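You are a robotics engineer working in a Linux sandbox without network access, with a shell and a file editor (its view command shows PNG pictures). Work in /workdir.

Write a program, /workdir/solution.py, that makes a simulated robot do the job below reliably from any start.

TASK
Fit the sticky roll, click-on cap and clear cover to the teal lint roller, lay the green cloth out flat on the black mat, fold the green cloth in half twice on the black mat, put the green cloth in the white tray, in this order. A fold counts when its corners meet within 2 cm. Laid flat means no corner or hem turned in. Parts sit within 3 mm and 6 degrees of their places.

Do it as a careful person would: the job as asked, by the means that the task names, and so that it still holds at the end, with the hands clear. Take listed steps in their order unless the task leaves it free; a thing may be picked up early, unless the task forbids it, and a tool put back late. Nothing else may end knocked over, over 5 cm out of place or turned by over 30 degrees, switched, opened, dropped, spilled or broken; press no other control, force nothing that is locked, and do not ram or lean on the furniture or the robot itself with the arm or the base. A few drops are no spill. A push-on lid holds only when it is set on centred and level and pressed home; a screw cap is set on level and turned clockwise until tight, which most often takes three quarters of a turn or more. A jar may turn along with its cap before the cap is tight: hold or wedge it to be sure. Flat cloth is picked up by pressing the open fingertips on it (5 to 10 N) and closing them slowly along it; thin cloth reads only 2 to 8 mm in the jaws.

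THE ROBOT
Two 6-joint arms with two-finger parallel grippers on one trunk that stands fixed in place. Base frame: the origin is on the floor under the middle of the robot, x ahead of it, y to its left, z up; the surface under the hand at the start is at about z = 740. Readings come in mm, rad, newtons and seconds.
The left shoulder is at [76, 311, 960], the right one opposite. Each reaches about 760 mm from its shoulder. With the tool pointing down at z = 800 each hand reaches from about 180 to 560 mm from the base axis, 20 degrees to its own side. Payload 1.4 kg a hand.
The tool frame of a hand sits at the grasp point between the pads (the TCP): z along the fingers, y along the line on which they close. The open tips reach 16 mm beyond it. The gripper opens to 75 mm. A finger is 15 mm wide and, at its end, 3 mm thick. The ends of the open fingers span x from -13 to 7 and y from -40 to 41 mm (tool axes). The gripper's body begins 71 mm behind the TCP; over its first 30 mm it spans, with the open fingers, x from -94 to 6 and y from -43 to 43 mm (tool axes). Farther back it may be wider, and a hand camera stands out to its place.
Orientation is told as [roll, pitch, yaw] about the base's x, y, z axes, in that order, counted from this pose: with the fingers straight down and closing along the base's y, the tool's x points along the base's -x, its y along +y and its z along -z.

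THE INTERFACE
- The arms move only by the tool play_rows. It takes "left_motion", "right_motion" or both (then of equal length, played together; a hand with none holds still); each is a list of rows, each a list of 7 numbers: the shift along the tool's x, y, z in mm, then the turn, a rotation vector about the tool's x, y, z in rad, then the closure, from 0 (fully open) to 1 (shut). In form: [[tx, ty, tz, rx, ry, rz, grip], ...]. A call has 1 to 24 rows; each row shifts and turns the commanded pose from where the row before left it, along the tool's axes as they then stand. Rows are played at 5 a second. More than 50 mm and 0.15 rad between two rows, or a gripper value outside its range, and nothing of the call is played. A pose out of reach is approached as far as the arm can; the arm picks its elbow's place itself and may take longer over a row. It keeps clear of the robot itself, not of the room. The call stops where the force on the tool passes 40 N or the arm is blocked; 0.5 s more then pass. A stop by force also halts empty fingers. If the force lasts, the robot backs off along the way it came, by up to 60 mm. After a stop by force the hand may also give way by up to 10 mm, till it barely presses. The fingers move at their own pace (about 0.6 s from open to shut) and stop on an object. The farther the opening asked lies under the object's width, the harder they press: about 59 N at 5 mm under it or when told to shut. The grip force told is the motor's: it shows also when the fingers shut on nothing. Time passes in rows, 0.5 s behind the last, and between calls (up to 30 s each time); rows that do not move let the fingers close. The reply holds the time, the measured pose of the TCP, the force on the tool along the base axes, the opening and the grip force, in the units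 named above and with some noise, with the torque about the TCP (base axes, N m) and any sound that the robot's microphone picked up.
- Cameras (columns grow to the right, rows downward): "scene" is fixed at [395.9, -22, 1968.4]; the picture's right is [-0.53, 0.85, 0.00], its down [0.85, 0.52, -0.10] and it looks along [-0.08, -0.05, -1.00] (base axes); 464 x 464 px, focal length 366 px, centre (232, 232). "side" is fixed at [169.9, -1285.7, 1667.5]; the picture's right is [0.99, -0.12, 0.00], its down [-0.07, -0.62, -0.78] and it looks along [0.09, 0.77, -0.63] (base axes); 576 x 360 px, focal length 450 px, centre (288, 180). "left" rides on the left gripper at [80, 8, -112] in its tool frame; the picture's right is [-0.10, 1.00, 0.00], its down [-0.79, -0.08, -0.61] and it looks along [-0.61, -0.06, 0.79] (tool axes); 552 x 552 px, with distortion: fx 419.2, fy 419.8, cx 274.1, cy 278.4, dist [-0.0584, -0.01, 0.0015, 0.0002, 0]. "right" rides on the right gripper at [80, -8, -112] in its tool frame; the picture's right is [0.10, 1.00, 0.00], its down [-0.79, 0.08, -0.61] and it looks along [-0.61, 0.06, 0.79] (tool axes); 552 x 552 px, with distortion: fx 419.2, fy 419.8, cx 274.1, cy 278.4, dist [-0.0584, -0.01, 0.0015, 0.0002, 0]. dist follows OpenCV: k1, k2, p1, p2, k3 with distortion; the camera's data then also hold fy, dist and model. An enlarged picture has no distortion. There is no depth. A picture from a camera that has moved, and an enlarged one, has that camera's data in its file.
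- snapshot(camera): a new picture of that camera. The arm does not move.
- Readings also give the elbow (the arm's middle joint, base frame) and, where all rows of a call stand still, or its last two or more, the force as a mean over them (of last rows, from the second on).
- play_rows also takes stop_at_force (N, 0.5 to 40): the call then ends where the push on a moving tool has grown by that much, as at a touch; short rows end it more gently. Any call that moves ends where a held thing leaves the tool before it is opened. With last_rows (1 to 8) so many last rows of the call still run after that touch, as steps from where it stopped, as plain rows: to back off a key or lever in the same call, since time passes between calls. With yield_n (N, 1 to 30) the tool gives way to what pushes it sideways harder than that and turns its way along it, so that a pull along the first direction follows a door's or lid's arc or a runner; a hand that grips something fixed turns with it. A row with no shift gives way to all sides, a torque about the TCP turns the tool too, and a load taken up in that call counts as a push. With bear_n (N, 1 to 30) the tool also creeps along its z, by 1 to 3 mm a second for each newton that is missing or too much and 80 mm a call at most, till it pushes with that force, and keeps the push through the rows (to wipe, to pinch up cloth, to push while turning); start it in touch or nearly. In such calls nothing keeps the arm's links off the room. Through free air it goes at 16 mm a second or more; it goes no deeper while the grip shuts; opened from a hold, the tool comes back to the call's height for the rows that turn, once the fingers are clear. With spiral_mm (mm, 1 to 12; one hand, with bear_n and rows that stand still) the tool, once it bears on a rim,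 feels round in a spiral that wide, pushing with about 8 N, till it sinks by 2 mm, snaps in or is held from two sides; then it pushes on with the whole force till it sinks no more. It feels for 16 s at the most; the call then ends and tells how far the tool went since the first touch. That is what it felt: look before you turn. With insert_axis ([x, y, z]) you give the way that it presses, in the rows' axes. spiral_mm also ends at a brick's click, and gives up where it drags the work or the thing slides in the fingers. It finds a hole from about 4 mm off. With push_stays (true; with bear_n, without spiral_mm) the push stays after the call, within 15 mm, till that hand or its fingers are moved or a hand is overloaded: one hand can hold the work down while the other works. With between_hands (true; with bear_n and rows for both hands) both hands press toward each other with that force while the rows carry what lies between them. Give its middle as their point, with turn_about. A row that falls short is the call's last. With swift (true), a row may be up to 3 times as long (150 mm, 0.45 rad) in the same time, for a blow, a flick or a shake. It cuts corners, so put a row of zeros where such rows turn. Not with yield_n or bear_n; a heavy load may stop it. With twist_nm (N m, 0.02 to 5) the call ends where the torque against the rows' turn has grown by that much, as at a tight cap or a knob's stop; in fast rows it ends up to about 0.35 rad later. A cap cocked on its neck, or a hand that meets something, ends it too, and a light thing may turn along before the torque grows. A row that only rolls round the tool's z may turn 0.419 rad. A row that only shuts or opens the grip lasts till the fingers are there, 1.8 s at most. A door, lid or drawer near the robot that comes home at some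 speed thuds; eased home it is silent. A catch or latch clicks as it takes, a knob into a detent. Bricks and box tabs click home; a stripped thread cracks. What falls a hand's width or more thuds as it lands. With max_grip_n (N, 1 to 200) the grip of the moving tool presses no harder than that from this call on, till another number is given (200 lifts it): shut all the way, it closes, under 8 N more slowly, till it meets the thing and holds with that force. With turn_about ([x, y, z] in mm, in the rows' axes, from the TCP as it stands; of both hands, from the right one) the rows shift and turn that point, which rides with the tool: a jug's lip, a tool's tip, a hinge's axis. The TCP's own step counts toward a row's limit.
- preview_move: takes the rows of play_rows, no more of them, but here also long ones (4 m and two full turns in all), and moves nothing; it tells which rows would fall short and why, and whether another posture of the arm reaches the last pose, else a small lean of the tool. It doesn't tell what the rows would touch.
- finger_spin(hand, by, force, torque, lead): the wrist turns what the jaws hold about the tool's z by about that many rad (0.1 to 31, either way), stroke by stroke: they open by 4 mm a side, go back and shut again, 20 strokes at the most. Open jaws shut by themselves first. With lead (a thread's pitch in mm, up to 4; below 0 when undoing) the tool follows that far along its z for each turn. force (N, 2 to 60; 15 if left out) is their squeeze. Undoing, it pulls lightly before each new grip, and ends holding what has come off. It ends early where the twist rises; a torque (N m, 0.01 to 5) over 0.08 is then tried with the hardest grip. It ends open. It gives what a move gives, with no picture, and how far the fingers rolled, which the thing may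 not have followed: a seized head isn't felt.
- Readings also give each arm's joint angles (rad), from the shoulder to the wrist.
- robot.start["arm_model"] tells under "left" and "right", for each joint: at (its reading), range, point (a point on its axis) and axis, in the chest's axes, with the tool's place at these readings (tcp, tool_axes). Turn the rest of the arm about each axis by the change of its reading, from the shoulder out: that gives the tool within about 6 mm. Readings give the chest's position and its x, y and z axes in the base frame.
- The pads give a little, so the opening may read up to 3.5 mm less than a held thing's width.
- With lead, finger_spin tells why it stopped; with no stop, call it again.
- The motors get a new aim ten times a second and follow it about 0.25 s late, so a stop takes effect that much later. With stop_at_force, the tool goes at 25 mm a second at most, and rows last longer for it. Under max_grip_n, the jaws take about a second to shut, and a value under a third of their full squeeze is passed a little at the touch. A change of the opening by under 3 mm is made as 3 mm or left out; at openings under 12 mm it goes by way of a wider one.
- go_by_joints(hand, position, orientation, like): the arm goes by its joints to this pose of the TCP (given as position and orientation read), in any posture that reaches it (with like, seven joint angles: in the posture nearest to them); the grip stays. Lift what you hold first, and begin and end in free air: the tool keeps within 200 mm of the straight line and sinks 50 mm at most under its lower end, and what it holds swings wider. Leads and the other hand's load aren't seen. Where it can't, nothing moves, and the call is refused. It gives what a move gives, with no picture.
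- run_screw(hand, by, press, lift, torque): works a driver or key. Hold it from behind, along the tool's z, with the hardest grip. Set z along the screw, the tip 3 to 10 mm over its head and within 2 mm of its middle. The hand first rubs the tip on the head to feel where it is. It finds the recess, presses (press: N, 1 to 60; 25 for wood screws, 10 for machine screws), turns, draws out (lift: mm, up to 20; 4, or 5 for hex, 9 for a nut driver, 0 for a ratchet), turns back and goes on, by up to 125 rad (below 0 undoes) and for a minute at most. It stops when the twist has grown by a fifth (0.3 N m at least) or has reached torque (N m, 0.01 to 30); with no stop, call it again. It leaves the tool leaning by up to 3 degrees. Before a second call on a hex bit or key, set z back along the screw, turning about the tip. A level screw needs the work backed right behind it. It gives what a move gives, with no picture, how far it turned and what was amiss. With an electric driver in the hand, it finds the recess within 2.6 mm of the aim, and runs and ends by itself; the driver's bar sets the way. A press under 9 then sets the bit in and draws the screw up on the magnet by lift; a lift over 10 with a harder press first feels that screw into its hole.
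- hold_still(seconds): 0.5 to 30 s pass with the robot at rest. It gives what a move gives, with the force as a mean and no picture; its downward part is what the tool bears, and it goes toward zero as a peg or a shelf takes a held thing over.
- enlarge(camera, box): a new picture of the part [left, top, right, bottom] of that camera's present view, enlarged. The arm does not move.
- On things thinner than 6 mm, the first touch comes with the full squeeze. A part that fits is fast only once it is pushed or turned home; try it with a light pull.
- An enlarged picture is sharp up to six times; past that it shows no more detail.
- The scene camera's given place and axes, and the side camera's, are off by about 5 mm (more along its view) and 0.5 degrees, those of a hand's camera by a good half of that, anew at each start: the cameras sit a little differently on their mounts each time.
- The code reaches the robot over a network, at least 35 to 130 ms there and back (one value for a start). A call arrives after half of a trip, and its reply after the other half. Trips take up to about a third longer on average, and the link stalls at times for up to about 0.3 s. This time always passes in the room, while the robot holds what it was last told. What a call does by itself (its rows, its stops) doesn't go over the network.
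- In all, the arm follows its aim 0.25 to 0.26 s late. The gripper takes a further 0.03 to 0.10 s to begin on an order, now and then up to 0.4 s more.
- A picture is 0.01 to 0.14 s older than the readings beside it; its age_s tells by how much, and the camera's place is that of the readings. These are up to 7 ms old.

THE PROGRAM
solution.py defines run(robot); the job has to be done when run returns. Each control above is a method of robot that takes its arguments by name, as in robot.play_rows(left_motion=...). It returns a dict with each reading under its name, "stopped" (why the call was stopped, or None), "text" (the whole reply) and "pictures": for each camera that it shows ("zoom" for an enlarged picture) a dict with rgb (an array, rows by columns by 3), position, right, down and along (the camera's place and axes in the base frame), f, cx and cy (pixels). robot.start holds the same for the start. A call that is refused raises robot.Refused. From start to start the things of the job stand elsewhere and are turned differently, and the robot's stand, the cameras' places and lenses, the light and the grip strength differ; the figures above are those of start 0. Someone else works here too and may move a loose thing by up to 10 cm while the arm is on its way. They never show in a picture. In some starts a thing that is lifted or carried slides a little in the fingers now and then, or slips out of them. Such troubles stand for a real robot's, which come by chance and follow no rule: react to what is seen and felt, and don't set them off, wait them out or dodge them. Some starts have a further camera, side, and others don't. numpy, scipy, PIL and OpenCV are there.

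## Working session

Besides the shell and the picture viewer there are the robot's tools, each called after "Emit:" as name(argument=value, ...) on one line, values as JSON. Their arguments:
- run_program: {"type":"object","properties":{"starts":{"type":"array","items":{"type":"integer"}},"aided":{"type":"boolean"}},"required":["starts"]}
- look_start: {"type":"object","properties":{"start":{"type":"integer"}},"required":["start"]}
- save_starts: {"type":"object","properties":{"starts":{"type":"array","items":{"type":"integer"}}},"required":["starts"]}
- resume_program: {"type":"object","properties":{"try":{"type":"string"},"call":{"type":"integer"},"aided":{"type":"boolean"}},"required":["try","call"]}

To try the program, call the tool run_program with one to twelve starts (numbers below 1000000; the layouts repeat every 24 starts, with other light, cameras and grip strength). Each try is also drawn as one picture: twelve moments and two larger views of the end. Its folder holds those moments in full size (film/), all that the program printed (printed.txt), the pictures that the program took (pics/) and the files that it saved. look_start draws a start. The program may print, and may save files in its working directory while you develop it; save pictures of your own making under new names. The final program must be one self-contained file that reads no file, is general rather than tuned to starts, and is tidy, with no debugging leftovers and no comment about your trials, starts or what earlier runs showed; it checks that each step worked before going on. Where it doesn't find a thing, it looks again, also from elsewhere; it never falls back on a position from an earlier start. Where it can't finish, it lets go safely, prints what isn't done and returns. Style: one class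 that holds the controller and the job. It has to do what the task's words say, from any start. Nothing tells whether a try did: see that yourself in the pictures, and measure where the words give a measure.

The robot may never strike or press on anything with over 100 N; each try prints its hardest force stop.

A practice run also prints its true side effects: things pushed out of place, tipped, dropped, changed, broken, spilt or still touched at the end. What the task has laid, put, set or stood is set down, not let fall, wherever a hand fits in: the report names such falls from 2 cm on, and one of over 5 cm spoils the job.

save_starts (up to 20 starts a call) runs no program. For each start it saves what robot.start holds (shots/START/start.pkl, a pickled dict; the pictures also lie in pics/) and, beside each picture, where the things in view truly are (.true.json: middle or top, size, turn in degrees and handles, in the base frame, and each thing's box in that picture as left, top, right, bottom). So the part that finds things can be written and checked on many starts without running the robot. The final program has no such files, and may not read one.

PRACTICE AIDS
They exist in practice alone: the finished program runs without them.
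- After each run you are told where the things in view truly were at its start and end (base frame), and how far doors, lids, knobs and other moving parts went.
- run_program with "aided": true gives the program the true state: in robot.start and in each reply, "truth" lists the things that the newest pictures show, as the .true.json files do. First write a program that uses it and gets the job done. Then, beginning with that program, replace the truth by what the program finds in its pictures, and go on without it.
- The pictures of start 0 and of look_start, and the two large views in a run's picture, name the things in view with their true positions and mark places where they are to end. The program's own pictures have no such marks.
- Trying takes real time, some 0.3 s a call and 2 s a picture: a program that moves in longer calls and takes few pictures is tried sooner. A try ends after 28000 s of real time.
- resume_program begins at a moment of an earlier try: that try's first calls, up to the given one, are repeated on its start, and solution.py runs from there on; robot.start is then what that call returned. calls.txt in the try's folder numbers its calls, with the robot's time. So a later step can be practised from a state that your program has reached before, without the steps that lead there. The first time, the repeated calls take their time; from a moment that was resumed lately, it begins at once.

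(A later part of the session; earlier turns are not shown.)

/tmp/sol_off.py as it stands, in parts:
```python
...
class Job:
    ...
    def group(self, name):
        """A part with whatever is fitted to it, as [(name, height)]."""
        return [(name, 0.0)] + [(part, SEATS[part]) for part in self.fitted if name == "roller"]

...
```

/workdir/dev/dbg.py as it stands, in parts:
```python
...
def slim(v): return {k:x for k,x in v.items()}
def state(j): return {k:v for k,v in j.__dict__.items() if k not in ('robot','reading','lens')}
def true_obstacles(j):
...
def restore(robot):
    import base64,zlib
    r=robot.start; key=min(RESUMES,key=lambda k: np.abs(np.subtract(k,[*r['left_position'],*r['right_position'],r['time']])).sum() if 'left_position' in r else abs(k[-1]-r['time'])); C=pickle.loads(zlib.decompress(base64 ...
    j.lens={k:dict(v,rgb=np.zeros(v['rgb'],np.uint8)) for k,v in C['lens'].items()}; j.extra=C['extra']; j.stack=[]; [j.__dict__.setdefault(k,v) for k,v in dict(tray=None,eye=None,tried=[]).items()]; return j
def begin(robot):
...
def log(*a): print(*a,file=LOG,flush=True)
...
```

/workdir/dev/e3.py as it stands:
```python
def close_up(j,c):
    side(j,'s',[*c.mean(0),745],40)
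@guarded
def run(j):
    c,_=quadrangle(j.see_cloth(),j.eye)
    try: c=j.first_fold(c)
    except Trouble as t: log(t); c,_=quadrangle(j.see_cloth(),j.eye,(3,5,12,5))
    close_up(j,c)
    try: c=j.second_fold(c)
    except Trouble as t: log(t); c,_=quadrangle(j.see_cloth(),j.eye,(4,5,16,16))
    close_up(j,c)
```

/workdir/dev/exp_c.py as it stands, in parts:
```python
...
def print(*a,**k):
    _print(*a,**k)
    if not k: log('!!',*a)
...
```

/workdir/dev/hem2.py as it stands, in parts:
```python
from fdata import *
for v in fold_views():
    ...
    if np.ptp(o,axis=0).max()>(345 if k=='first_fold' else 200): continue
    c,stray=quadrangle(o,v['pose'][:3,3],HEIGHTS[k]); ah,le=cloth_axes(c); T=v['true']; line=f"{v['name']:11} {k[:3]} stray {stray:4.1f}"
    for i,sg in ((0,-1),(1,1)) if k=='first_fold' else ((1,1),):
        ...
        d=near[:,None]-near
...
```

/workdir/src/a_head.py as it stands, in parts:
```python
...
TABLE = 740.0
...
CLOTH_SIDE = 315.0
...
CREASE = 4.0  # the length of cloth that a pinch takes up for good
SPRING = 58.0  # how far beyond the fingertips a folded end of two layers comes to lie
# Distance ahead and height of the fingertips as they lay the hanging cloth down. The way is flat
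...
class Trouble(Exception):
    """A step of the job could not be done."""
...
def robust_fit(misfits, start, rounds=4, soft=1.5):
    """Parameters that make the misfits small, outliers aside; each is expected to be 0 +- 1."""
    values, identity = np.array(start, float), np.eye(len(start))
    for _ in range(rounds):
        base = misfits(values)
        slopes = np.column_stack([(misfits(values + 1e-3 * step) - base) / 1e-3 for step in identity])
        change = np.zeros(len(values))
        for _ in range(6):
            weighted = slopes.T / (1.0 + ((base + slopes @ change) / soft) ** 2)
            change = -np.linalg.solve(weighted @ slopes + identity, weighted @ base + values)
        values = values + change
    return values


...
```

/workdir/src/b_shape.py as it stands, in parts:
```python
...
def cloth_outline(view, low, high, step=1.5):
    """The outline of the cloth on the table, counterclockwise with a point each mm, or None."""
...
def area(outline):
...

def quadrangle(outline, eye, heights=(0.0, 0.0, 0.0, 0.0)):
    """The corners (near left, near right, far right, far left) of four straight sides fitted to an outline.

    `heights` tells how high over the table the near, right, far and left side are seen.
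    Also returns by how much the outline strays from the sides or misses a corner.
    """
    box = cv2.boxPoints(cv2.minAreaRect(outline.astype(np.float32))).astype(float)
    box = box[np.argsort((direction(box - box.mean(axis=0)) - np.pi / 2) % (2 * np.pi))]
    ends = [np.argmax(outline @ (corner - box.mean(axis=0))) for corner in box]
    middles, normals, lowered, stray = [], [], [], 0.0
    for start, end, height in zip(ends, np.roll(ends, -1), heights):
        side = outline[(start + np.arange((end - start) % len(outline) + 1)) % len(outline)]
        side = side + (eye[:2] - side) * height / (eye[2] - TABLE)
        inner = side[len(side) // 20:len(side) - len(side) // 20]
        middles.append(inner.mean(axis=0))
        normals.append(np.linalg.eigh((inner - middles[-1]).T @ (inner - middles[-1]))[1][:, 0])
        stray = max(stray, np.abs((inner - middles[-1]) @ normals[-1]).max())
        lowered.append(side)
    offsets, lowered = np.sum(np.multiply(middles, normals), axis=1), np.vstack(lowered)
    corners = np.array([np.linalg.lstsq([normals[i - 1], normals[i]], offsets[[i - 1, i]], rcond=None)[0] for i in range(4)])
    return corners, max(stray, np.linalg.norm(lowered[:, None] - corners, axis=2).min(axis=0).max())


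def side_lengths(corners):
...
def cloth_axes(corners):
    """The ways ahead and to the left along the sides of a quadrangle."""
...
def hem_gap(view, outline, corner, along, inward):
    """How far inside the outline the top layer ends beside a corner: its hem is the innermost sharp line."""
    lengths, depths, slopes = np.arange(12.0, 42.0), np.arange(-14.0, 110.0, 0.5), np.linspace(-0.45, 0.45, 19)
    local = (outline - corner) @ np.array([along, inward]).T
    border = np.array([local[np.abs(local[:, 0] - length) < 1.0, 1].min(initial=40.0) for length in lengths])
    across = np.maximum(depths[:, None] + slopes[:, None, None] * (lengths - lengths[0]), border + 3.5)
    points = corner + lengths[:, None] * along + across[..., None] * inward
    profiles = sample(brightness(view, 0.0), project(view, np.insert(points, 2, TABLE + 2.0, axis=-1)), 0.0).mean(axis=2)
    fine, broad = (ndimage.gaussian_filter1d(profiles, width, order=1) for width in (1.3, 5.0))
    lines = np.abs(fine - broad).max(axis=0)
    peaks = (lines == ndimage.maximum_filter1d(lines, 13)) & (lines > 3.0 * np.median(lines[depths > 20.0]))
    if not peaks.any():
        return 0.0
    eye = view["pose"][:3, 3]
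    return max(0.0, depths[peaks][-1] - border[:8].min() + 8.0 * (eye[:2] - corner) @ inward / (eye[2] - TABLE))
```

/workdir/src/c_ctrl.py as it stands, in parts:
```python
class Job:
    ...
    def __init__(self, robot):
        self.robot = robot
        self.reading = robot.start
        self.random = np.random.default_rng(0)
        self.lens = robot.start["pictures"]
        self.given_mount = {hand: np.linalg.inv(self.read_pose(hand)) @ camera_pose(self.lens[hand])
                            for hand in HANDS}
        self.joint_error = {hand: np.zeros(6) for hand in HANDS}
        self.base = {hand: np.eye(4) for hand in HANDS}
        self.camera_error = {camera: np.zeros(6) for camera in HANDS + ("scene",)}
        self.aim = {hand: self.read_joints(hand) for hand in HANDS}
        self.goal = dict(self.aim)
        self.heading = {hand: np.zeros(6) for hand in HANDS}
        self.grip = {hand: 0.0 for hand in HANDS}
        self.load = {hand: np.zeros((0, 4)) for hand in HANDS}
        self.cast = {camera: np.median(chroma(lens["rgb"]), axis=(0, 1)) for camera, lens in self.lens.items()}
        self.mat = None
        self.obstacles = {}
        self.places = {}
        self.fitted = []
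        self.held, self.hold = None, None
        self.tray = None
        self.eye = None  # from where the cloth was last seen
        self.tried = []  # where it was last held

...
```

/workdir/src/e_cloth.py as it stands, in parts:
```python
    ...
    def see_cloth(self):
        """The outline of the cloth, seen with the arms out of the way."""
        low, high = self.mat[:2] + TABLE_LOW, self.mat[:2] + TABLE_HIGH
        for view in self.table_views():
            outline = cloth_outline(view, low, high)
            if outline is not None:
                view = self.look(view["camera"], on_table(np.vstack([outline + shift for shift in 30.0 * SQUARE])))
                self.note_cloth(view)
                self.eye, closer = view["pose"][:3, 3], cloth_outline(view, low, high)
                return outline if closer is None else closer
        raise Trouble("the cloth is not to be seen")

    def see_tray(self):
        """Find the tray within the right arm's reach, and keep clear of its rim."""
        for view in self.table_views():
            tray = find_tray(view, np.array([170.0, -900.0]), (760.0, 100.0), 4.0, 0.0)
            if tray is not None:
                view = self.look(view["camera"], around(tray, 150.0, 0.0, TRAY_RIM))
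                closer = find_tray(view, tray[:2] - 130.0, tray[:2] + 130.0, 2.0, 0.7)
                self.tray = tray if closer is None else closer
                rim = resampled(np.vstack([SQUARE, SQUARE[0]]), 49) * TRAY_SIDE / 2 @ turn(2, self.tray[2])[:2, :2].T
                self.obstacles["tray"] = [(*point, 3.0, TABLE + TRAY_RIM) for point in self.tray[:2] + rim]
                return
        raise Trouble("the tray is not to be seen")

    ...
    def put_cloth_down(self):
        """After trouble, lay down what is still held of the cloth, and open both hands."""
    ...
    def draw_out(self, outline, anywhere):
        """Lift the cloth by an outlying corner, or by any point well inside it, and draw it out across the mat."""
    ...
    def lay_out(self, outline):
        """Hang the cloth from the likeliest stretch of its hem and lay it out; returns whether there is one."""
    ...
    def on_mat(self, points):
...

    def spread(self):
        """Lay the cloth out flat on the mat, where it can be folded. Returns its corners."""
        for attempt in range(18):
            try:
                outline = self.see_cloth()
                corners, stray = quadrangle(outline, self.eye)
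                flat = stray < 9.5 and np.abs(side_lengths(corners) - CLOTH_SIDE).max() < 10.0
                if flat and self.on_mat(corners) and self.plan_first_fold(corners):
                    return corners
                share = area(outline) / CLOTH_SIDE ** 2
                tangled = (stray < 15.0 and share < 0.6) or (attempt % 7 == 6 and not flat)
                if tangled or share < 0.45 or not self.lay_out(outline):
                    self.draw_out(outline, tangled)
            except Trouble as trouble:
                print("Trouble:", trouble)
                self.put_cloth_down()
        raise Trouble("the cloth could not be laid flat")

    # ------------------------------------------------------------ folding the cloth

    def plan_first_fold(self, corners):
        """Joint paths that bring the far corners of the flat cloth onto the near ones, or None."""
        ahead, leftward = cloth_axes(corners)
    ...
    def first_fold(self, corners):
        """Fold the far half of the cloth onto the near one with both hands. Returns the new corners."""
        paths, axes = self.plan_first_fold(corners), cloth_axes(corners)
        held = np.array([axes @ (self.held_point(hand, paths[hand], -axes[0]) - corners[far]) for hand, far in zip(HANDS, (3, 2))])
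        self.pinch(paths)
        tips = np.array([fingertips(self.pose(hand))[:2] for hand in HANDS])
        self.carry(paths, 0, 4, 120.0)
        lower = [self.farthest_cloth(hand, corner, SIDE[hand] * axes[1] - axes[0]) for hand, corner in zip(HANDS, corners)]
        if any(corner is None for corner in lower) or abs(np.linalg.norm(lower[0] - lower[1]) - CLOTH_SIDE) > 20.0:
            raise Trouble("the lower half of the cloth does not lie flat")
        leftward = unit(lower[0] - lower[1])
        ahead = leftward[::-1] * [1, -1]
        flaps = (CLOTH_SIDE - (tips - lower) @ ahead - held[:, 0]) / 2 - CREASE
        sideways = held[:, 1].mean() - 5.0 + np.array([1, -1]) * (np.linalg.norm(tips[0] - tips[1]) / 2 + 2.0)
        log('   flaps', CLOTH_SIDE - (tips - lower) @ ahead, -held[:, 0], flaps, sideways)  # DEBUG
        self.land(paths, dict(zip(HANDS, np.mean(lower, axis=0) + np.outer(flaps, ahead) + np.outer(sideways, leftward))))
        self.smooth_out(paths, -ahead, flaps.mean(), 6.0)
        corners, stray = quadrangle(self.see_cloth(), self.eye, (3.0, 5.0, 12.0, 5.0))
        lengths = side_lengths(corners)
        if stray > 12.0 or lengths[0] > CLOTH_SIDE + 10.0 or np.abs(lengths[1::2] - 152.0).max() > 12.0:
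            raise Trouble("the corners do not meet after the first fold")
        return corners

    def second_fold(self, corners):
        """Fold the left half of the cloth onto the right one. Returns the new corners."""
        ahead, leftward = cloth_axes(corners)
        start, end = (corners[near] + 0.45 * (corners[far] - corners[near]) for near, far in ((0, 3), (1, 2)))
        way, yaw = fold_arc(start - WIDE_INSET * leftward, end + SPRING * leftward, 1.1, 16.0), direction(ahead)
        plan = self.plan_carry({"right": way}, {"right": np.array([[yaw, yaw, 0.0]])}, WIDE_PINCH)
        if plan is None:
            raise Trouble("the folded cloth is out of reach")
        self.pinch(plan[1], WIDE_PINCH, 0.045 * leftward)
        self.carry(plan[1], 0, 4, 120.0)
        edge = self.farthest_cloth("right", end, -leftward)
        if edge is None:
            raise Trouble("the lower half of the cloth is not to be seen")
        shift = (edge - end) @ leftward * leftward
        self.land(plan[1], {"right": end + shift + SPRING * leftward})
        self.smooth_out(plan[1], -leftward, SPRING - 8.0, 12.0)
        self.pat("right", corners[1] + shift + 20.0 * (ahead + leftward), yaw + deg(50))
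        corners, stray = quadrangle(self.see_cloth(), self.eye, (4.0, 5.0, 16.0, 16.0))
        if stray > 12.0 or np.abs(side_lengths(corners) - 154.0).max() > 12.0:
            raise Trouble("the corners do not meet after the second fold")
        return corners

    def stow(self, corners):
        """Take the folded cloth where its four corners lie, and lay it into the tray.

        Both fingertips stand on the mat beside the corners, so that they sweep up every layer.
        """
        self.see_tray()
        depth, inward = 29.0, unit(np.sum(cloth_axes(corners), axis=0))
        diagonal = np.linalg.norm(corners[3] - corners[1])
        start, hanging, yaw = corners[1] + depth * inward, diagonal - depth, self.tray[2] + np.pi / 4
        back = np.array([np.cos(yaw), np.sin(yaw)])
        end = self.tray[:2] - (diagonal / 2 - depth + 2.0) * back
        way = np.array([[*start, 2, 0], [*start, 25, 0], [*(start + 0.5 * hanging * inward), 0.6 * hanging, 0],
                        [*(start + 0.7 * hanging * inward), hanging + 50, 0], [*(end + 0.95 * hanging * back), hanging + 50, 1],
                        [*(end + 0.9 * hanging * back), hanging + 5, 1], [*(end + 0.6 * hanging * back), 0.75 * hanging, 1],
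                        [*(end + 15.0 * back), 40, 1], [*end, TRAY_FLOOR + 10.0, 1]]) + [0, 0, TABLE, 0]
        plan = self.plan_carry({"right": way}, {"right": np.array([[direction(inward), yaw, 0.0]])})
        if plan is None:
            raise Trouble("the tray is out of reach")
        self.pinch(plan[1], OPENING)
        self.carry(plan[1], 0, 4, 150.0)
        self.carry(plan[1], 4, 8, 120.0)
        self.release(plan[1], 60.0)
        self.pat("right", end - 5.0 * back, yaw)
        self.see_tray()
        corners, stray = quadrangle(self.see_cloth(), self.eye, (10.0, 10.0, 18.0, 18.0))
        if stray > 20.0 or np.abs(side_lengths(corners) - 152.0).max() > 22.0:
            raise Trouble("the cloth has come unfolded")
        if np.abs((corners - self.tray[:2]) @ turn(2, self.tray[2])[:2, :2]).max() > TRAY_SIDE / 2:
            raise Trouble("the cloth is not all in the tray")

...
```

```bash
cd /workdir; cat > dev/acts.py <<'E'
"""compact list of spreading actions. usage: acts.py pattern"""
import sys,glob,re,ast
for f in sorted(glob.glob('/workdir/runs/'+sys.argv[1]+'/log.txt')):
    out=[]
    for l in open(f):
        m=re.search(r'#(\d+) .* SEE A=([\d.]+)',l)
        if m: out.append(f'#{m.group(1)}:{float(m.group(2)):.0f}')
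        m=re.search(r"pinch \['(\w+)'\] (\[.*?\)\]) ",l)
        if m: out.append({'draw_out':'D','lay_out':'L','first_fold':'F1','second_fold':'F2','stow':'ST'}.get(m.group(1),m.group(1))+'('+','.join('%.1f'%x[1] for x in ast.literal_eval(m.group(2)))+')')
        if l.startswith('!!'): out.append('<'+' '.join(l.split()[2:])[-26:]+'>')
        if 'STOWED' in l: out.append('DONE t='+re.search(r't=(\d+)',l).group(1))
    print(f[14:-8],' '.join(out)); print()
E
python3 dev/acts.py '02[3-8]*'; python3 dev/acts.py '034*'; cat dev/seq.py dev/pol.py
```

```text
023_start0 

024_start0 

025_start0 

026_start0 

027_start0 

028_start1 #202:21 D(2.8) #216:49 L(3.9,3.1) #232:97 L(2.2,3.1) #248:99 F1(2.8,3.1) #267:50 F2(3.1) #283:33 <meet after the second fold> #285:33 D(3.1) #299:48 L(3.6,4.5) #315:49 D(3.9) #329:45 L(2.8,3.1) #345:71 L(2.8,3.1) #361:99 F1(2.8,2.2) #381:51 < meet after the first fold> #383:51 <e fingers missed the cloth> #395:50 D(2.5) #409:38 D(3.1) #423:46 <e fingers missed the cloth> #434:45 D(4.2) #447:35 D(4.5) #461:29 <e fingers missed the cloth> #473:30 D(3.1) #487:56 L(3.1,2.8) #503:99 <e fingers missed the cloth> #518:99 F1(3.4,2.0) #537:50 F2(3.6) #554:27 <meet after the second fold> #556:27 D(3.4) #570:53 D(2.2) #584:47 L(5.0,3.1) #600:97 L(3.1,2.8) #616:100 L(3.1,3.4) #632:100 L(3.4,2.0) #648:100 L(3.1,3.1) #664:100 L(3.4,2.2) #680:100 L(3.4,3.1) #696:100 L(3.4,3.1) #712:100 L(3.4,3.1) #728:100 L(3.4,3.1) #744:100 L(3.4,3.1) #760:100 F1(3.1,2.8) #781:50 F2(2.5) #798:34 <meet after the second fold> #800:34 D(3.1) #814:64 L(3.4,3.1) #830:98 L(3.1,2.0) #846:100 F1(2.2,3.4) #864:50 F2(7.6) #881:25 ST(9.0) #897:24 DONE t=1941

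028_start5 #185:21 D(4.4) #198:70 L(3.2,3.6) #214:77 L(2.8,3.2) #230:98 L(2.4,2.4) #246:98 F1(3.2,3.2) #267:50 F2(6.0) #283:25 ST(8.8) #299:24 DONE t=571

034_start12 #190:24 <e fingers missed the cloth> #201:24 D(4.3) #215:53 L(2.9,3.2) #231:98 F1(3.2,2.9) #251:50 F2(8.4) #268:25 ST(8.4) #285:24 DONE t=515

034_start23 #195:24 D(2.3) #209:58 L(3.5,3.1) #225:99 F1(2.3,2.3) #244:48 F2(6.6) #259:25 ST(8.2) #277:23 DONE t=506

034_start6 #212:22 D(2.3) <se is now the measured one> #225:21 D(3.8) #239:48 D(3.4) #253:65 L(4.6,3.0) #269:94 L(2.3,2.3) #285:99 F1(3.0,1.9) #304:50 < meet after the first fold> #306:50 D(3.0) #320:39 D(9.9) #334:68 L(3.4,2.3) #350:99 F1(3.0,3.0) #369:48 F2(7.2) #386:26 ST(7.6) #404:25 DONE t=740

034_start9 #200:24 <e fingers missed the cloth> #211:24 D(5.0) #225:40 D(5.0) #239:36 D(2.5) #253:38 D(3.0) #267:44 D(3.2) #281:42 D(2.0) #295:33 D(3.0) #309:58 L(3.2,4.2) #325:83 L(2.5,3.2) #341:100 F1(3.0,2.0) #360:51 < meet after the first fold> #362:51 D(2.2) #375:32 <e fingers missed the cloth> #388:33 D(3.5) #402:31 D(1.2) <slipped out of the fingers> #416:19 D(3.5) #430:35 D(4.0) #443:35 D(5.2) #456:27 D(3.2) #470:44 D(3.0) #484:41 D(3.0) #498:46 D(3.5) #512:36 D(2.2) #526:42 D(3.5) #540:36 <e fingers missed the cloth> #551:36 D(2.5) #565:43 D(2.2) #579:53 L(3.0,3.0) #595:99 <e fingers missed the cloth>

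"""sequence of see_cloth views. usage: seq.py run cols first last"""
from cl_view import *
for s,f in runs(sys.argv[1]+'/data.pkl'):
    D=pickle.load(open(f,'rb')); j=offline(D,s); ims=[]
    for v in D['v']:
        if v['camera']=='scene' and 'pose' in v and 'see_cloth' in v['tag'] and int(sys.argv[3])<=int(v['tag'].split()[0])<=int(sys.argv[4]):
            o=cloth_outline(v,j.mat[:2]+TABLE_LOW,j.mat[:2]+TABLE_HIGH); v['tag']=v['tag'].split()[0]
            ims.append(draw(j,v,low=(o.min(0)+o.max(0))/2-[215,280],size=(430,560),step=1.7))
    tile('dev/t.png',ims,int(sys.argv[2]))
from cl_view import *
for s,f in runs('034*/data.pkl')+runs('028*/data.pkl'):
    D=pickle.load(open(f,'rb')); j=offline(D,s); j.obstacles.pop('tray',None); print('\n',s,end=': ')
    for v in D['v']:
        if v['camera']=='scene' and 'pose' in v and 'spread/see_cloth' in v['tag']:
            o=cloth_outline(v,j.mat[:2]+TABLE_LOW,j.mat[:2]+TABLE_HIGH)
            if area(o)>62e3: continue
            c=tomine(j,v['truth'],v['truth']['green cloth']['own_corners'])[:,:2]; out=[]
            for m,a,b in sorted(edge_grips(o),key=lambda g:-g[0])[:6]:
                if m<.2: continue
                ok=[j.plan_lay(a,b,False),j.plan_lay(b,a,True)]; d=[np.linalg.norm(c-p,axis=1).min()<35 for p in (a,b)]
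                out.append(f"{m:.1f}{'C'*sum(d)}{'+' if any(ok) else '-'}")
            print(v['tag'].split()[0],f'{area(o)/1e3:.0f}k',' '.join(out),end=' | ')
```

```bash
cd /workdir; for r in 033_start1 034_start12 034_start6 034_start23 028_start5; do echo $r; grep -B2 -A7 "second_fold'" runs/$r/log.txt | grep -v checkpoint | tail -9 | cut -c1-190 | sed 's/ t=[0-9]* r=[0-9]*//'; done
```

```text
033_start1
#268 FOLD1 [313, 155, 321, 157]
#275  pinch ['second_fold'] [('r', 8.7, [324, 122, 741], [-1, 9])] [[259, -148, 751], [256, -145, 762], [269, 160, 767], [280, 161, 742]] open 0.47 top 771
#276   carry 4 [(5.3, [325, -68, 794])] [[259, -145, 750], [256, -142, 761], [263, -43, 825], [287, -28, 784]] open 0.26 top 825
#277   farthest right [ 412.5 -157.2]
#278   carry 5 [(5.6, [325, -93, 760])] [[258, -148, 750], [254, -145, 759], [261, -73, 791], [286, -53, 757]] open 0.26 top 791
#282  released [[256, -148, 742], [250, -147, 745], [254, -155, 750], [258, -148, 753]] open 0.27 top 776
#282  targets {'right': [324, -96]}
#285 SEE A=25.6 sides [164, 154, 162, 162] stray 5.8 [[256, -148, 742], [250, -147, 745], [254, -155, 750], [258, -148, 753]] open 0.27 top 776
#285 FOLD2 [164, 156, 162, 164]
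034_start12
#251 FOLD1 [318, 157, 320, 157]
#258  pinch ['second_fold'] [('r', 8.4, [319, 115, 742], [1, 6])] [[255, -151, 754], [279, 152, 749], [275, 154, 748], [259, -152, 742]] open 0.48 top 768
#259   carry 4 [(7.8, [325, -72, 791])] [[255, -150, 754], [279, -40, 791], [274, -37, 790], [259, -152, 742]] open 0.27 top 809
#260   farthest right [ 328.3 -154.1]
#261   carry 5 [(7.8, [327, -92, 759])] [[256, -151, 754], [278, -64, 762], [271, -61, 762], [259, -152, 742]] open 0.27 top 776
#265  released [[256, -155, 751], [264, -163, 753], [263, -153, 756], [260, -156, 742]] open 0.26 top 766
#265  targets {'right': [327, -96]}
#268 SEE A=25.2 sides [160, 158, 157, 159] stray 5.1 [[256, -155, 751], [264, -163, 753], [263, -153, 756], [260, -156, 742]] open 0.26 top 766
#268 FOLD2 [156, 159, 153, 159]
034_start6
#369 FOLD1 [312, 153, 324, 155]
#376  pinch ['second_fold'] [('r', 7.2, [330, 115, 740], [1, 9])] [[290, 151, 750], [278, 160, 756], [274, -141, 762], [273, -149, 748]] open 0.45 top 769
#377   carry 4 [(6.8, [333, -63, 792])] [[275, -46, 804], [265, -42, 812], [274, -139, 761], [274, -146, 747]] open 0.26 top 820
#378   farthest right [ 337.5 -143.8]
#379   carry 5 [(6.8, [333, -85, 756])] [[274, -70, 771], [264, -68, 780], [272, -140, 760], [274, -148, 748]] open 0.25 top 783
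#383  released [[267, -130, 757], [263, -151, 748], [268, -143, 746], [275, -150, 744]] open 0.26 top 775
#383  targets {'right': [336, -86]}
#386 SEE A=25.9 sides [164, 160, 158, 163] stray 5.6 [[267, -130, 757], [263, -151, 748], [268, -143, 746], [275, -150, 744]] open 0.26 top 775
#386 FOLD2 [164, 163, 159, 166]
034_start23
#244 FOLD1 [315, 144, 320, 156]
#251  pinch ['second_fold'] [('r', 6.6, [379, 47, 742], [-2, 6])] [[309, -222, 753], [313, -211, 756], [329, 82, 774], [340, 82, 746]] open 0.46 top 774
#252   carry 4 [(5.5, [374, -142, 793])] [[309, -221, 753], [312, -209, 756], [312, -126, 820], [328, -114, 792]] open 0.26 top 820
#253   farthest right [ 372.3 -224.4]
#254   carry 5 [(5.5, [374, -165, 758])] [[307, -221, 750], [309, -209, 751], [313, -150, 787], [326, -139, 761]] open 0.25 top 790
#256  released [[307, -221, 749], [308, -209, 750], [312, -219, 753], [317, -194, 777]] open 0.25 top 793
#256  targets {'right': [374, -166]}
#259 SEE A=24.7 sides [166, 144, 162, 160] stray 8.7 [[307, -221, 749], [308, -209, 750], [312, -219, 753], [317, -194, 777]] open 0.25 top 793
#259 FOLD2 [163, 144, 159, 160]
028_start5
#267 FOLD1 [314, 157, 319, 156]
#273  pinch ['second_fold'] [('r', 6.0, [324, -5, 742], [0, 9])] [[257, -285, 760], [247, -290, 746], [274, 16, 756], [277, 18, 768]] open 0.49 top 770
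#274   carry 4 [(5.6, [320, -215, 796])] [[255, -279, 760], [245, -283, 746], [271, -192, 813], [275, -193, 827]] open 0.26 top 827
#275   farthest right [ 401.2 -295.2]
#276   carry 5 [(5.6, [324, -243, 756])] [[255, -281, 759], [246, -286, 746], [273, -224, 776], [278, -225, 789]] open 0.25 top 789
#280  released [[246, -284, 750], [244, -288, 745], [255, -282, 760], [257, -295, 750]] open 0.26 top 779
#280  targets {'right': [320, -246]}
#283 SEE A=24.9 sides [162, 155, 156, 159] stray 7.3 [[246, -284, 750], [244, -288, 745], [255, -282, 760], [257, -295, 750]] open 0.26 top 779
#283 FOLD2 [161, 155, 155, 159]
```

```bash
cd /workdir; python3 - <<'E'
p='/workdir/src/e_cloth.py'; s=open(p).read()
def rep(a,b):
    global s
    assert s.count(a)==1,(s.count(a),a); s=s.replace(a,b)
rep('''                self.eye, closer = view["pose"][:3, 3], cloth_outline(view, low, high)
''','''                self.view, closer = view, cloth_outline(view, low, high)
''')
rep('''    def see_tray(self):''','''    def see_folded(self, heights, length):
        """The corners of the folded cloth, and how far the top layer stays from the near left and right one.

        The cloth has to be about half its side deep, and as long as given.
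        """
        outline = self.see_cloth()
        corners, stray = quadrangle(outline, self.view, heights)
        if stray > 14.0 or np.abs(side_lengths(corners) - [length, CLOTH_SIDE / 2 - 3.0] * 2).max() > 18.0:
            raise Trouble("the cloth is not neatly folded")
        ahead, leftward = cloth_axes(corners)
        gaps = [np.hypot(hem_gap(self.view, outline, corner, across, ahead), hem_gap(self.view, outline, corner, ahead, across))
                for corner, across in zip(corners, (-leftward, leftward))]
        return corners, gaps

    def see_tray(self):''')
a=s.index('    def spread(self):'); b=s.index('    # ------------------------------------------------------------ folding the cloth')
s=s[:a]+'''    def spread(self):
        """Lay the cloth out flat on the mat, where it can be folded. Returns its corners."""
        most_open, in_vain = 0.0, 0
        for _ in range(30):
            try:
                outline = self.see_cloth()
                corners, stray = quadrangle(outline, self.view)
                flat = stray < 9.5 and np.abs(side_lengths(corners) - CLOTH_SIDE).max() < 10.0
                if flat and self.on_mat(corners) and self.plan_first_fold(corners):
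                    return corners
                share = area(outline) / CLOTH_SIDE ** 2
                in_vain = 0 if flat or share > most_open + 0.04 else in_vain + 1
                most_open = max(most_open, share)
                if share < 0.3 or in_vain > 2 or not self.lay_out(outline):
                    most_open = 0.0
                    self.draw_out(outline, stray < 15.0 and share < 0.6)
            except Trouble as trouble:
                print("Trouble:", trouble)
                self.put_cloth_down()
        raise Trouble("the cloth could not be laid flat")

'''+s[b:]
rep('''        log('   flaps', CLOTH_SIDE - (tips - lower) @ ahead, -held[:, 0], flaps, sideways)  # DEBUG
''','')
rep("held[:, 1].mean() - 5.0 + np.array","held[:, 1].mean() - STAGGER + np.array")
rep('''        corners, stray = quadrangle(self.see_cloth(), self.eye, (3.0, 5.0, 12.0, 5.0))
        lengths = side_lengths(corners)
        if stray > 12.0 or lengths[0] > CLOTH_SIDE + 10.0 or np.abs(lengths[1::2] - 152.0).max() > 12.0:
            raise''','''        corners, gaps = self.see_folded((3.0, 5.0, 12.0, 5.0), CLOTH_SIDE + 4.0)
        self.tried = corners[2:]
        log('   gaps', gaps, 'over', (lower - corners[:2]) @ ahead)  # DEBUG
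        if max(*gaps, *(lower - corners[:2]) @ ahead) > MEETING:
            raise''')
rep('''        corners, stray = quadrangle(self.see_cloth(), self.eye, (4.0, 5.0, 16.0, 16.0))
        if stray > 12.0 or np.abs(side_lengths(corners) - 154.0).max() > 12.0:
            raise''','''        corners, gaps = self.see_folded((4.0, 5.0, 16.0, 16.0), CLOTH_SIDE / 2)
        log('   gaps', gaps, 'over', (edge - corners[1:3].mean(axis=0)) @ leftward)  # DEBUG
        if max(gaps[1], (edge - corners[1:3].mean(axis=0)) @ leftward) > MEETING:
            raise''')
rep('''        corners, stray = quadrangle(self.see_cloth(), self.eye, (10.0, 10.0, 18.0, 18.0))
        if stray > 20.0 or np.abs(side_lengths(corners) - 152.0).max() > 22.0:
            raise Trouble("the cloth has come unfolded")
''','''        corners, gaps = self.see_folded((10.0, 10.0, 18.0, 18.0), CLOTH_SIDE / 2)
        log('   gaps', gaps)  # DEBUG
        if gaps[1] > MEETING + 2.0:
            raise Trouble("the corners have come apart in the tray")
''')
rep("for _ in range(6):\n            corners = self.spread()","for _ in range(10):\n            corners = self.spread()")
open(p,'w').write(s)
p='/workdir/src/b_shape.py'; s=open(p).read()
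rep("def quadrangle(outline, eye,","def quadrangle(outline, view,")
rep('''        side = side + (eye[:2] - side) * height / (eye[2] - TABLE)
''','''        side = side + parallax(view, side, height)
''')
rep('''def quadrangle(''','''def parallax(view, points, height):
    """The way from where points appear on the table to where they are, if they lie so high over it."""
    eye = view["pose"][:3, 3]
    return (eye[:2] - points) * height / (eye[2] - TABLE)


def quadrangle(''')
rep('''    if not peaks.any():
        return 0.0
    eye = view["pose"][:3, 3]
    return max(0.0, depths[peaks][-1] - border[:8].min() + 8.0 * (eye[:2] - corner) @ inward / (eye[2] - TABLE))
''','''    return depths[peaks][-1] - border[:8].min() + parallax(view, corner, 8.0) @ inward if peaks.any() else 0.0
''')
rep("np.arange(-14.0, 110.0, 0.5)","np.arange(-14.0, 70.0, 0.5)")
open(p,'w').write(s)
p='/workdir/src/a_head.py'; s=open(p).read()
rep("SPRING = 58.0","STAGGER = 8.0  # the first fold ends so far to the right, as the inner layer comes out longer in the second\nMEETING = 16.5  # corners that look farther apart are folded anew\nSPRING = 56.0")
open(p,'w').write(s)
p='/workdir/src/c_ctrl.py'; s=open(p).read()
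rep("self.eye = None  # from where the cloth was last seen","self.view = None  # the last picture of the cloth")
open(p,'w').write(s)
E
sed -i 's/j\.eye/j.view/g' dev/tr_cl.py dev/e3.py dev/e1.py dev/e2.py dev/e4.py; sed -i "s/quadrangle(o,v\['pose'\]\[:3,3\]/quadrangle(o,v/" dev/hem2.py; sed -i "s/not in ('robot','reading','lens')/not in ('robot','reading','lens','view')/; s/eye=None/view=None/" dev/dbg.py; cat src/d_roller.py; cat dev/tr_asm.py dev/e1.py
```

```text
    # ------------------------------------------------------------ finding the parts

    def group(self, name):
        """A part with whatever is fitted to it, as [(name, height)]."""
        return [(name, 0.0)] + [(part, SEATS[part]) for part in self.fitted if name == "roller"]

    def note(self, name, place):
        """Remember where a part stands, and keep clear of it."""
        self.places[name] = place
        self.obstacles[name] = [(place[0], place[1], radius, TABLE + foot + top) for part, foot in self.group(name)
                                for (radius, top, _), above in zip(PROFILES[part], PROFILES[part][1:])
                                if above[0] < radius]

    def forget(self, name):
        self.places.pop(name, None)
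        self.obstacles.pop(name, None)

    def measure(self, view, name, place, reach, bare=False):
        """The place of an upright part near a given one, and the share of its outline that is seen there.

        Of a `bare` roller only its own edges count, as the parts on it have some play.
        """
        group = self.group(name)[:1 if bare else None]
        blockers = [(part, standing(spot, height)) for other, spot in dict(self.places, **{name: place}).items()
                    for part, height in self.group(other) if (part, height) not in group]
        if self.held:
            blockers.append((self.held, self.held_pose()))
        spread = np.array([5, 5, 0.7 if view["camera"] == "scene" else 2.5, 0.004, 0.004, 0, 0])
        steps, top = np.arange(-reach, reach + 1.0, 1.5), 0.9 * part_height(name)
        pose, share = fit_body(view, group, standing(on_table(place)), spread, [(0, steps), (1, steps)], top, blockers)
        return pose[:3, 3] + top * (pose[:3, 2] - UP), share

    def find(self, view, name, low, high):
        """Look for an upright part in a region of the table, and note it if it is there."""
        for spot in spot_standing(view, name, low, high):
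            place, share = self.measure(view, name, spot, 6.0)
            if 0.3 < share < 0.65:
                closer = self.look(view["camera"], around(place, 50.0, 0.0, part_height(name)))
                place, share = self.measure(closer, name, place, 3.0)
            if share > 0.5:
                self.note(name, place)
                return True
        return False

    def watch(self, hand, target):
        """Take a hand to where its camera sees a point from above; returns whether there is such a place."""
        mount = self.given_mount[hand]
        yaws, tilts, distances = np.meshgrid(deg(np.arange(-40, 41, 20)), deg([-15, 0, 15, 30]), [330, 400, 470])
        turned = tool_pose(np.zeros(3), bearing(hand, target) + yaws.ravel(), tilts.ravel())
        cameras = turned @ mount
        sight = unit(cameras[:, :3, 2] - 0.3 * cameras[:, :3, 1])
        poses = shifted(turned, target - sight * distances.reshape(-1, 1) - cameras[:, :3, 3])
        joints = self.joints_for(hand, poses)
        usable = (self.joint_room(joints) > 0.08) & (self.clearance(hand, joints) > 30.0) & (poses[:, 2, 3] > TABLE + 215)
        if usable.any():
            self.travel(hand, poses[np.where(usable, np.abs(yaws + tilts).ravel(), np.inf).argmin()])
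        return usable.any()

    def survey(self):
        """Find the parts that stand on the table, and the cloth. Returns the names of missing parts."""
        self.park()
        missing = [name for name in PROFILES if name not in self.fitted and name != self.held]
        middle, low, high = self.mat[:2], self.mat[:2] + TABLE_LOW, self.mat[:2] + TABLE_HIGH
        for index, offset in enumerate(([90, 480], [0, 0], [90, -330])):
            if missing or index == 0:
                view = self.look("scene", around(middle + offset, 310.0, 0.0, 100.0))
                if index == 0:
                    self.note_cloth(view)
                missing = [name for name in missing if not self.find(view, name, low, high)]
        guesses = [self.places[name][:2] for name in missing if name in self.places]
        for target in guesses + [middle + offset for offset in ([150, 350], [100, 560], [-60, 700], [50, 100])]:
            if missing and self.watch("left", np.append(target, TABLE + 40.0)):
                view = self.look("left")
                missing = [name for name in missing if not self.find(view, name, target - 220.0, target + 220.0)]
        for name in missing:
            self.forget(name)
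        return missing

    # ------------------------------------------------------------ handling the parts

    def held_pose(self):
        return self.pose("left") @ np.linalg.inv(self.hold)

    @staticmethod
    def jaw_width(name):
        return min(OPENING, GRIPS[name][0] + 26.0)

    def ways(self, name, place, holds, stages=((0.0, 0.0), (30.0, 0.0)), ignore=()):
        """For each hold the best yaw, and its merit, to take a part through stages (height, twist) over a place.

        The hand comes to and leaves the first stage along its fingers. A merit of zero is no way.
        """
        swings = deg(np.arange(-75, 76, 15))
        yaws = bearing("left", place) + swings
        poses = [standing(place, height, yaws + twist)[:, None] @ holds for height, twist in stages]
        joints = self.joints_for("left", np.array(poses + [backed(poses[0], way) for way in (30.0, 60.0, 90.0)]))
        room = self.joint_room(joints).min(axis=0)
        gap = self.clearance("left", joints, (name, "table", "arm") + ignore, self.jaw_width(name), np.zeros((0, 4)))
        gap = gap.min(axis=0)
        merit = np.minimum(gap, 20.0) / 20.0 + np.minimum(room, 0.25) / 0.25 + 1.0 - np.abs(swings)[:, None] / 2.0
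        merit *= (gap > 6.0) & (room > 0.04)
        return yaws[merit.argmax(axis=0)], merit.max(axis=0)

    def take(self, name, hold, yaw):
        """Pick up an upright part."""
        self.set_grip("left", self.jaw_width(name), rows=2, max_grip_n=200)
        place = self.places[name]
        self.travel("left", backed(standing(place, 0.0, yaw) @ hold, 90.0), margin=20.0)
        place, share = self.measure(self.look("left", around(place, 60.0, 0.0, part_height(name))), name, place, 12.0)
        if share < 0.4:
            raise Trouble("the %s is no longer where it was" % name)
        grasp = standing(place, 0.0, yaw) @ hold
        if self.glide("left", backed(grasp, 45.0), grasp, speed=90.0):
            raise Trouble("the hand met something on its way to the %s" % name)
        self.settle("left", grasp, 1.5 if name == "cap" else 3.0)
        self.set_grip("left", 0.0, rows=1, max_grip_n=GENTLE_GRIP)
        self.set_grip("left", 0.0, rows=2)
        if abs(self.width("left") + 1.0 - GRIPS[name][0]) > 4.0:
            raise Trouble("the fingers missed the %s" % name)
        tool = self.pose("left")
        ahead = unit(np.cross(tool[:3, 1], UP))
        away = tool[:3, 3] - place
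        self.adopt_hold(name, tool_pose([away @ ahead, 0.0, away[2]], 0.0, np.arctan2(tool[:3, 2] @ ahead, -tool[2, 2])))
        self.forget(name)
        self.glide("left", shifted(self.goal_pose("left"), 30.0 * UP), speed=90.0)
        self.check_held()

    def adopt_hold(self, name, hold):
        self.held, self.hold = name, hold
        spheres = part_spheres(name)
        self.load["left"] = np.column_stack([transform(np.linalg.inv(hold), spheres[:, :3]), spheres[:, 3]])

    def check_held(self):
        if self.width("left") < 5.0:
            name, self.held, self.load["left"] = self.held, None, np.zeros((0, 4))
            raise Trouble("the %s slipped out of the fingers" % name)

    def inspect_held(self, view):
        """See how the part sits in the fingers."""
        self.check_held()
        name, guess = self.held, view["tool"] @ np.linalg.inv(self.hold)
        spread = np.array([1.2, 0.5, 1.2, 0.008, 0.03 if name == "cap" else 0.012, 0.0, 0.012 * (name in ("roll", "cover"))])
        slides = [(0, np.arange(-9, 10, 1.5)), (2, np.arange(-24, 7, 1.5)), (4, deg(np.arange(-16, 17, 2)))]
        (pose, share), (slid, slid_share) = (fit_body(dict(view, mask=0 * view["mask"]), [(name, 0.0)], guess, spread, search,
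                                                      self.hold[2, 3]) for search in ((), slides))
        if max(share, slid_share) > 0.35:
            self.adopt_hold(name, np.linalg.inv(slid if slid_share > share + 0.12 else pose) @ view["tool"])

    def let_go(self):
        """Open the fingers and draw them back from the part."""
        width = self.jaw_width(self.held) if self.held else OPENING
        self.set_grip("left", self.width("left") + 4.0, rows=2, max_grip_n=200)
        self.set_grip("left", width, rows=2)
        self.held, self.load["left"] = None, np.zeros((0, 4))
        self.glide("left", backed(self.goal_pose("left"), 80.0), speed=100.0)

    def set_down(self, spots):
        """Stand the held part at the first of these places that the hand can reach."""
        name = self.held
        for spot in spots:
            (yaw,), (merit,) = self.ways(name, spot, self.hold[None])
            if merit > 0:
                self.travel("left", standing(spot, 30.0, yaw) @ self.hold, margin=20.0)
                self.inspect_held(self.look("left"))
                self.glide("left", *[standing(spot, height, yaw) @ self.hold for height in (15.0, -3.0)], speed=50.0)
                self.check_held()
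                self.note(name, on_table(self.held_pose()[:3, 3]))
                self.let_go()
                return
        raise Trouble("there is no room to set the %s down" % name)

    def spots(self, name):
        """Free places for a part, best first: well off the mat for the roller, on the mat for the others."""
        grid = np.mgrid[-180:300:20, -100:790:20].reshape(2, -1).T
        places = on_table(self.mat[:2] + grid)
        merit = self.spot_merit(name, places)
        return places[np.argsort(-merit)[:min(40, np.sum(merit > 0))]]

    def spot_merit(self, name, places):
        columns = np.array([column for other, columns in self.obstacles.items() if other != name for column in columns])
        gap = np.min(np.linalg.norm(places[:, None, :2] - columns[:, :2], axis=2) - columns[:, 2], axis=1)
        reach = np.linalg.norm((places - arm_base("left"))[:, :2], axis=1)
        off_mat = places[:, 1] - self.mat[1] - MAT_SIZE[1] / 2
        scene = self.plain_view("scene")
        seen = in_sight(np.zeros(scene["rgb"].shape[:2]), project(scene, places + 190.0 * UP))
        merit = 300.0 + np.minimum(gap, 140.0) - np.abs(reach - 435.0) + 25.0 * seen - 0.05 * np.abs(off_mat)
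        return merit * (gap > 65.0) * (np.abs(reach - 440.0) < 80.0) * (off_mat > 220.0 if name == "roller" else off_mat < 0.0)

    def move(self, name, depth=0):
        """Carry a part to a free place, or else one that is in its way."""
        holds, place = nominal_holds(name), self.places[name]
        others = [other for other in self.places if other != name and len(self.group(other)) == 1]
        for ignore in [(), ("cloth",)] + [("cloth", other) for other in others] + [("cloth", *others)]:
            yaws, merits = self.ways(name, place, holds, ignore=ignore)
            if merits.max() > 0 and len(ignore) < 2:
                best = np.argmax((merits - 0.05 * np.abs(np.arange(len(holds)) - 3)) * (merits > 0))
                self.take(name, holds[best], yaws[best])
                return self.set_down(self.spots(name))
            if merits.max() > 0 and depth < 2:
                return self.move(min(ignore[1:], key=lambda other: np.linalg.norm(self.places[other] - place)), depth + 1)
        raise Trouble("the %s is out of reach" % name)

    # ------------------------------------------------------------ the lint roller

    @staticmethod
    def descent(name):
        """Heights and twists by which a part goes on: fine steps down to its entry, then long ones."""
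        heights = np.arange(206.0, max(SEATS[name], 161.0), -3.5)
        rest = heights[-1] - SEATS[name]
        heights = np.append(heights, np.linspace(heights[-1], SEATS[name] - 1.5, int(rest / 22) + 2)[1:])
        return list(zip(heights, deg(2.0) * (np.arange(len(heights)) - 8)))

    def sight(self, yaw):
        """Hold the part where the roller's top shows beside or under it, and measure both in one picture."""
        place, small = self.places["roller"], self.held == "cap"
        offsets = [[-10.0, 0.0, 235.0]] if small else [[-45.0, side, 206.0] for side in (70.0, -70.0)]
        poses = np.array([standing(place + turn(2, yaw) @ offset, 0.0, yaw) @ self.hold for offset in offsets])
        joints = self.joints_for("left", poses)
        merits = np.minimum(self.clearance("left", joints), 30.0) / 300.0 + self.joint_room(joints)
        self.travel("left", poses[merits.argmax()], margin=20.0)
        view = self.look("left", np.vstack([around(place, 30.0, 50.0, 190.0),
                                            around(self.held_pose()[:3, 3], 30.0, 200.0, 240.0 + part_height(self.held))]))
        self.inspect_held(view)
        place, share = self.measure(view, "roller", place, 12.0, bare=small)
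        if share < 0.4:
            raise Trouble("the roller is no longer where it was")
        self.note("roller", place)

    def lower_on(self, yaw):
        """Twist the held part down onto the roller; returns whether it got to its seat.

        The twist keeps every joint moving one way, so that friction leaves a steady error to steer against.
        """
        stages = [standing(self.places["roller"], height, yaw + twist) for height, twist in self.descent(self.held)]
        self.glide("left", shifted(stages[0], 6.0 * UP) @ self.hold, speed=100.0)
        bias = np.zeros(3)
        for stage in stages:
            stopped = self.step("left", shifted(stage @ self.hold, bias))
            self.check_held()
            miss = self.held_pose()[:3, 3] - stage[:3, 3]
            if stopped or miss[2] > 6.0:
                self.glide("left", stages[0] @ self.hold, speed=60.0)
                return False
            bias[:2] -= 0.6 * np.clip(miss[:2], -2.5, 2.5)
        return True

    def press_home(self, forces):
        """Push the held part down, harder each time, till it is heard to snap."""
        self.set_grip("left", 0.0, rows=2, max_grip_n=FIRM_GRIP)
        self.goal["left"], pushing, snapped = self.true_joints("left"), 0.0, False
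        for force in forces:
            stopped = self.push_down("left", np.linspace(pushing, force, 3)[1:])
            pushing, snapped = 0.0 if stopped else force, "heard" in self.reading["text"]
            if stopped or snapped:
                break
        self.push_down("left", np.linspace(pushing, 0.0, 4)[1:])
        return snapped

    def height_on_roller(self, name):
        """How far above its seat the hand's camera sees a part on the roller, or None if it isn't there."""
        view = self.look("left", around(self.places["roller"], 45.0, 0.0, 230.0))
        under = self.group("roller")
        self.fitted.append(name)
        place = self.measure(view, "roller", self.places["roller"], 6.0)[0]
        self.fitted.pop()
        pose, share = fit_body(view, [(name, 0.0)], standing(place, SEATS[name]), np.array([0.7, 0.7, 3, 0.01, 0.01, 0, 0]),
                               [(2, np.arange(-2.0, 112.0))], blockers=[(part, standing(place, height)) for part, height in under])
        return pose[2, 3] - place[2] - SEATS[name] if share > 0.4 else None

    def fit(self, name):
        """Take a part and fit it to the roller, or first bring it to where that can be done."""
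        holds, stages = nominal_holds(name)[:9], self.descent(name)
        yaws, merits = self.ways(name, self.places["roller"], holds, [stages[-1], stages[0]], ("roller",))
        pick_yaws, pick_merits = self.ways(name, self.places[name], holds)
        total = (merits + pick_merits - 0.08 * np.abs(np.arange(len(holds)) - 3)) * (merits * pick_merits > 0)
        if merits.max() == 0:
            raise Trouble("the roller is out of reach")
        if total.max() == 0:
            return self.move(name)
        best = total.argmax()
        self.take(name, holds[best], pick_yaws[best])
        for _ in range(4):
            self.sight(yaws[best])
            (yaw,), (merit,) = self.ways(name, self.places["roller"], self.hold[None], [stages[-1], stages[0]], ("roller",))
            if merit == 0:
                raise Trouble("the %s has turned too far in the fingers" % name)
            if self.lower_on(yaw):
                break
        else:
            raise Trouble("the %s would not go on" % name)
        snapped = self.press_home([9.0, 14.0, 19.0, 24.0, 30.0] if name == "cap" else [5.0])
        self.let_go()
        rise = self.height_on_roller(name)
        if not snapped and (rise is None or rise > 2.5):
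            raise Trouble("the %s is not on its seat" % name)
        self.fitted.append(name)
        self.note("roller", self.places["roller"])

    def withdraw(self):
        """After trouble, draw the left hand back from whatever it is at."""
        if self.held and self.width("left") > 5.0:
            return
        self.held = None
        self.load["left"] = np.zeros((0, 4))
        if self.clearance("left", self.goal["left"]) < 10.0:
            self.let_go()

    def assemble(self):
        """Fit roll, cap and cover to the roller, in this order."""
        for _ in range(16):
            todo = [name for name in SEATS if name not in self.fitted]
            if not todo:
                return
            try:
                missing = self.survey()
                if self.held:
                    self.set_down(self.spots(self.held))
                elif missing:
                    raise Trouble("the %s is not to be seen" % missing[0])
                elif not self.fitted and self.spot_merit("roller", self.places["roller"][None])[0] == 0:
                    self.move("roller")
                else:
                    self.fit(todo[0])
            except Trouble as trouble:
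                print("Trouble:", trouble)
                self.withdraw()
        raise Trouble("the lint roller could not be put together")

    def note_cloth(self, view):
        """Keep clear of the cloth, which may be heaped up toward its middle."""
        low, step = self.mat[:2] + TABLE_LOW, 5.0
        plan = plan_image(view, low, self.mat[:2] + TABLE_HIGH, TABLE + 10.0, step)
        patches = blobs(tinted(plan, view["cast"], "cloth"), 100)
        if patches:
            inward = step * ndimage.distance_transform_edt(np.any(patches, axis=0))[::5, ::5]
            self.obstacles["cloth"] = [(*(low + 5 * step * index), 15.0, TABLE + min(20.0 + 1.2 * inward[tuple(index)], 70.0))
                                       for index in np.argwhere(inward > 0)]

    def prepare(self):
        """Find the mat and calibrate arms and cameras."""
        self.obstacles = {"unseen": [(550.0, 0.0, 900.0, TABLE + 195.0)]}
        for hand in HANDS:
            self.take_up(hand)
        self.park()
        self.mat = self.find_mat(self.look("scene"))
        if self.mat is None:
            raise Trouble("the mat is not to be seen")
        if not self.survey():
            del self.obstacles["unseen"]
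        self.calibrate()
        self.obstacles.pop("unseen", None)
def terr(j,n,p):
    t=j.robot.T.get(NAMES[n]); return '' if t is None else np.array(p[:2])-mine(j,t['centre'])[:2]
def holdinfo(H): return f"hold u,y,v {H[:3,3]} tilt {np.degrees(np.arctan2(H[0,2],-H[2,2])):.1f} roll {np.degrees(H[2,1]):.1f}"
trace('measure',lambda j,r,v,n,*a,**k: say(j,'measure',v['camera'],n,r[0],round(r[1],2),terr(j,n,r[0])) if v['camera']!='scene' or r[1]<.6 else 0)
trace('survey',lambda j,r: say(j,'survey missing',r,{k:p.round() for k,p in j.places.items()}))
trace('take',lambda j,r,n,*a: say(j,'took',n,j.width('left'),holdinfo(j.hold)))
trace('inspect_held',lambda j,r,*a: say(j,'inspect',holdinfo(j.hold)))
trace('step',lambda j,r,*a: log('     ',j.held_pose()[:3,3]-j.places['roller'],j.force('left')) if 'lower_on' in j.stack else 0)
trace('push_down',lambda j,r,h,f: say(j,' push',f[-1],j.held_pose()[:3,3]-j.places['roller'],j.force('left'),j.width('left')) if j.held else 0)
trace('lower_on',lambda j,r,*a: say(j,'lower_on',r)); trace('sight'); trace('set_down',lambda j,r,*a: say(j,'set down'))
trace('height_on_roller',lambda j,r,n: say(j,'height',n,r,j.robot.T.get(NAMES[n]),j.robot.T.get(NAMES['roller'],{}).get('centre')))
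trace('withdraw',lambda j,r: say(j,'withdraw'))
trace('fit',lambda j,r,n: checkpoint(j,n))
@guarded
def run(j):
    j.assemble(); checkpoint(j,'asm'); j.tidy_cloth(); j.park()
```

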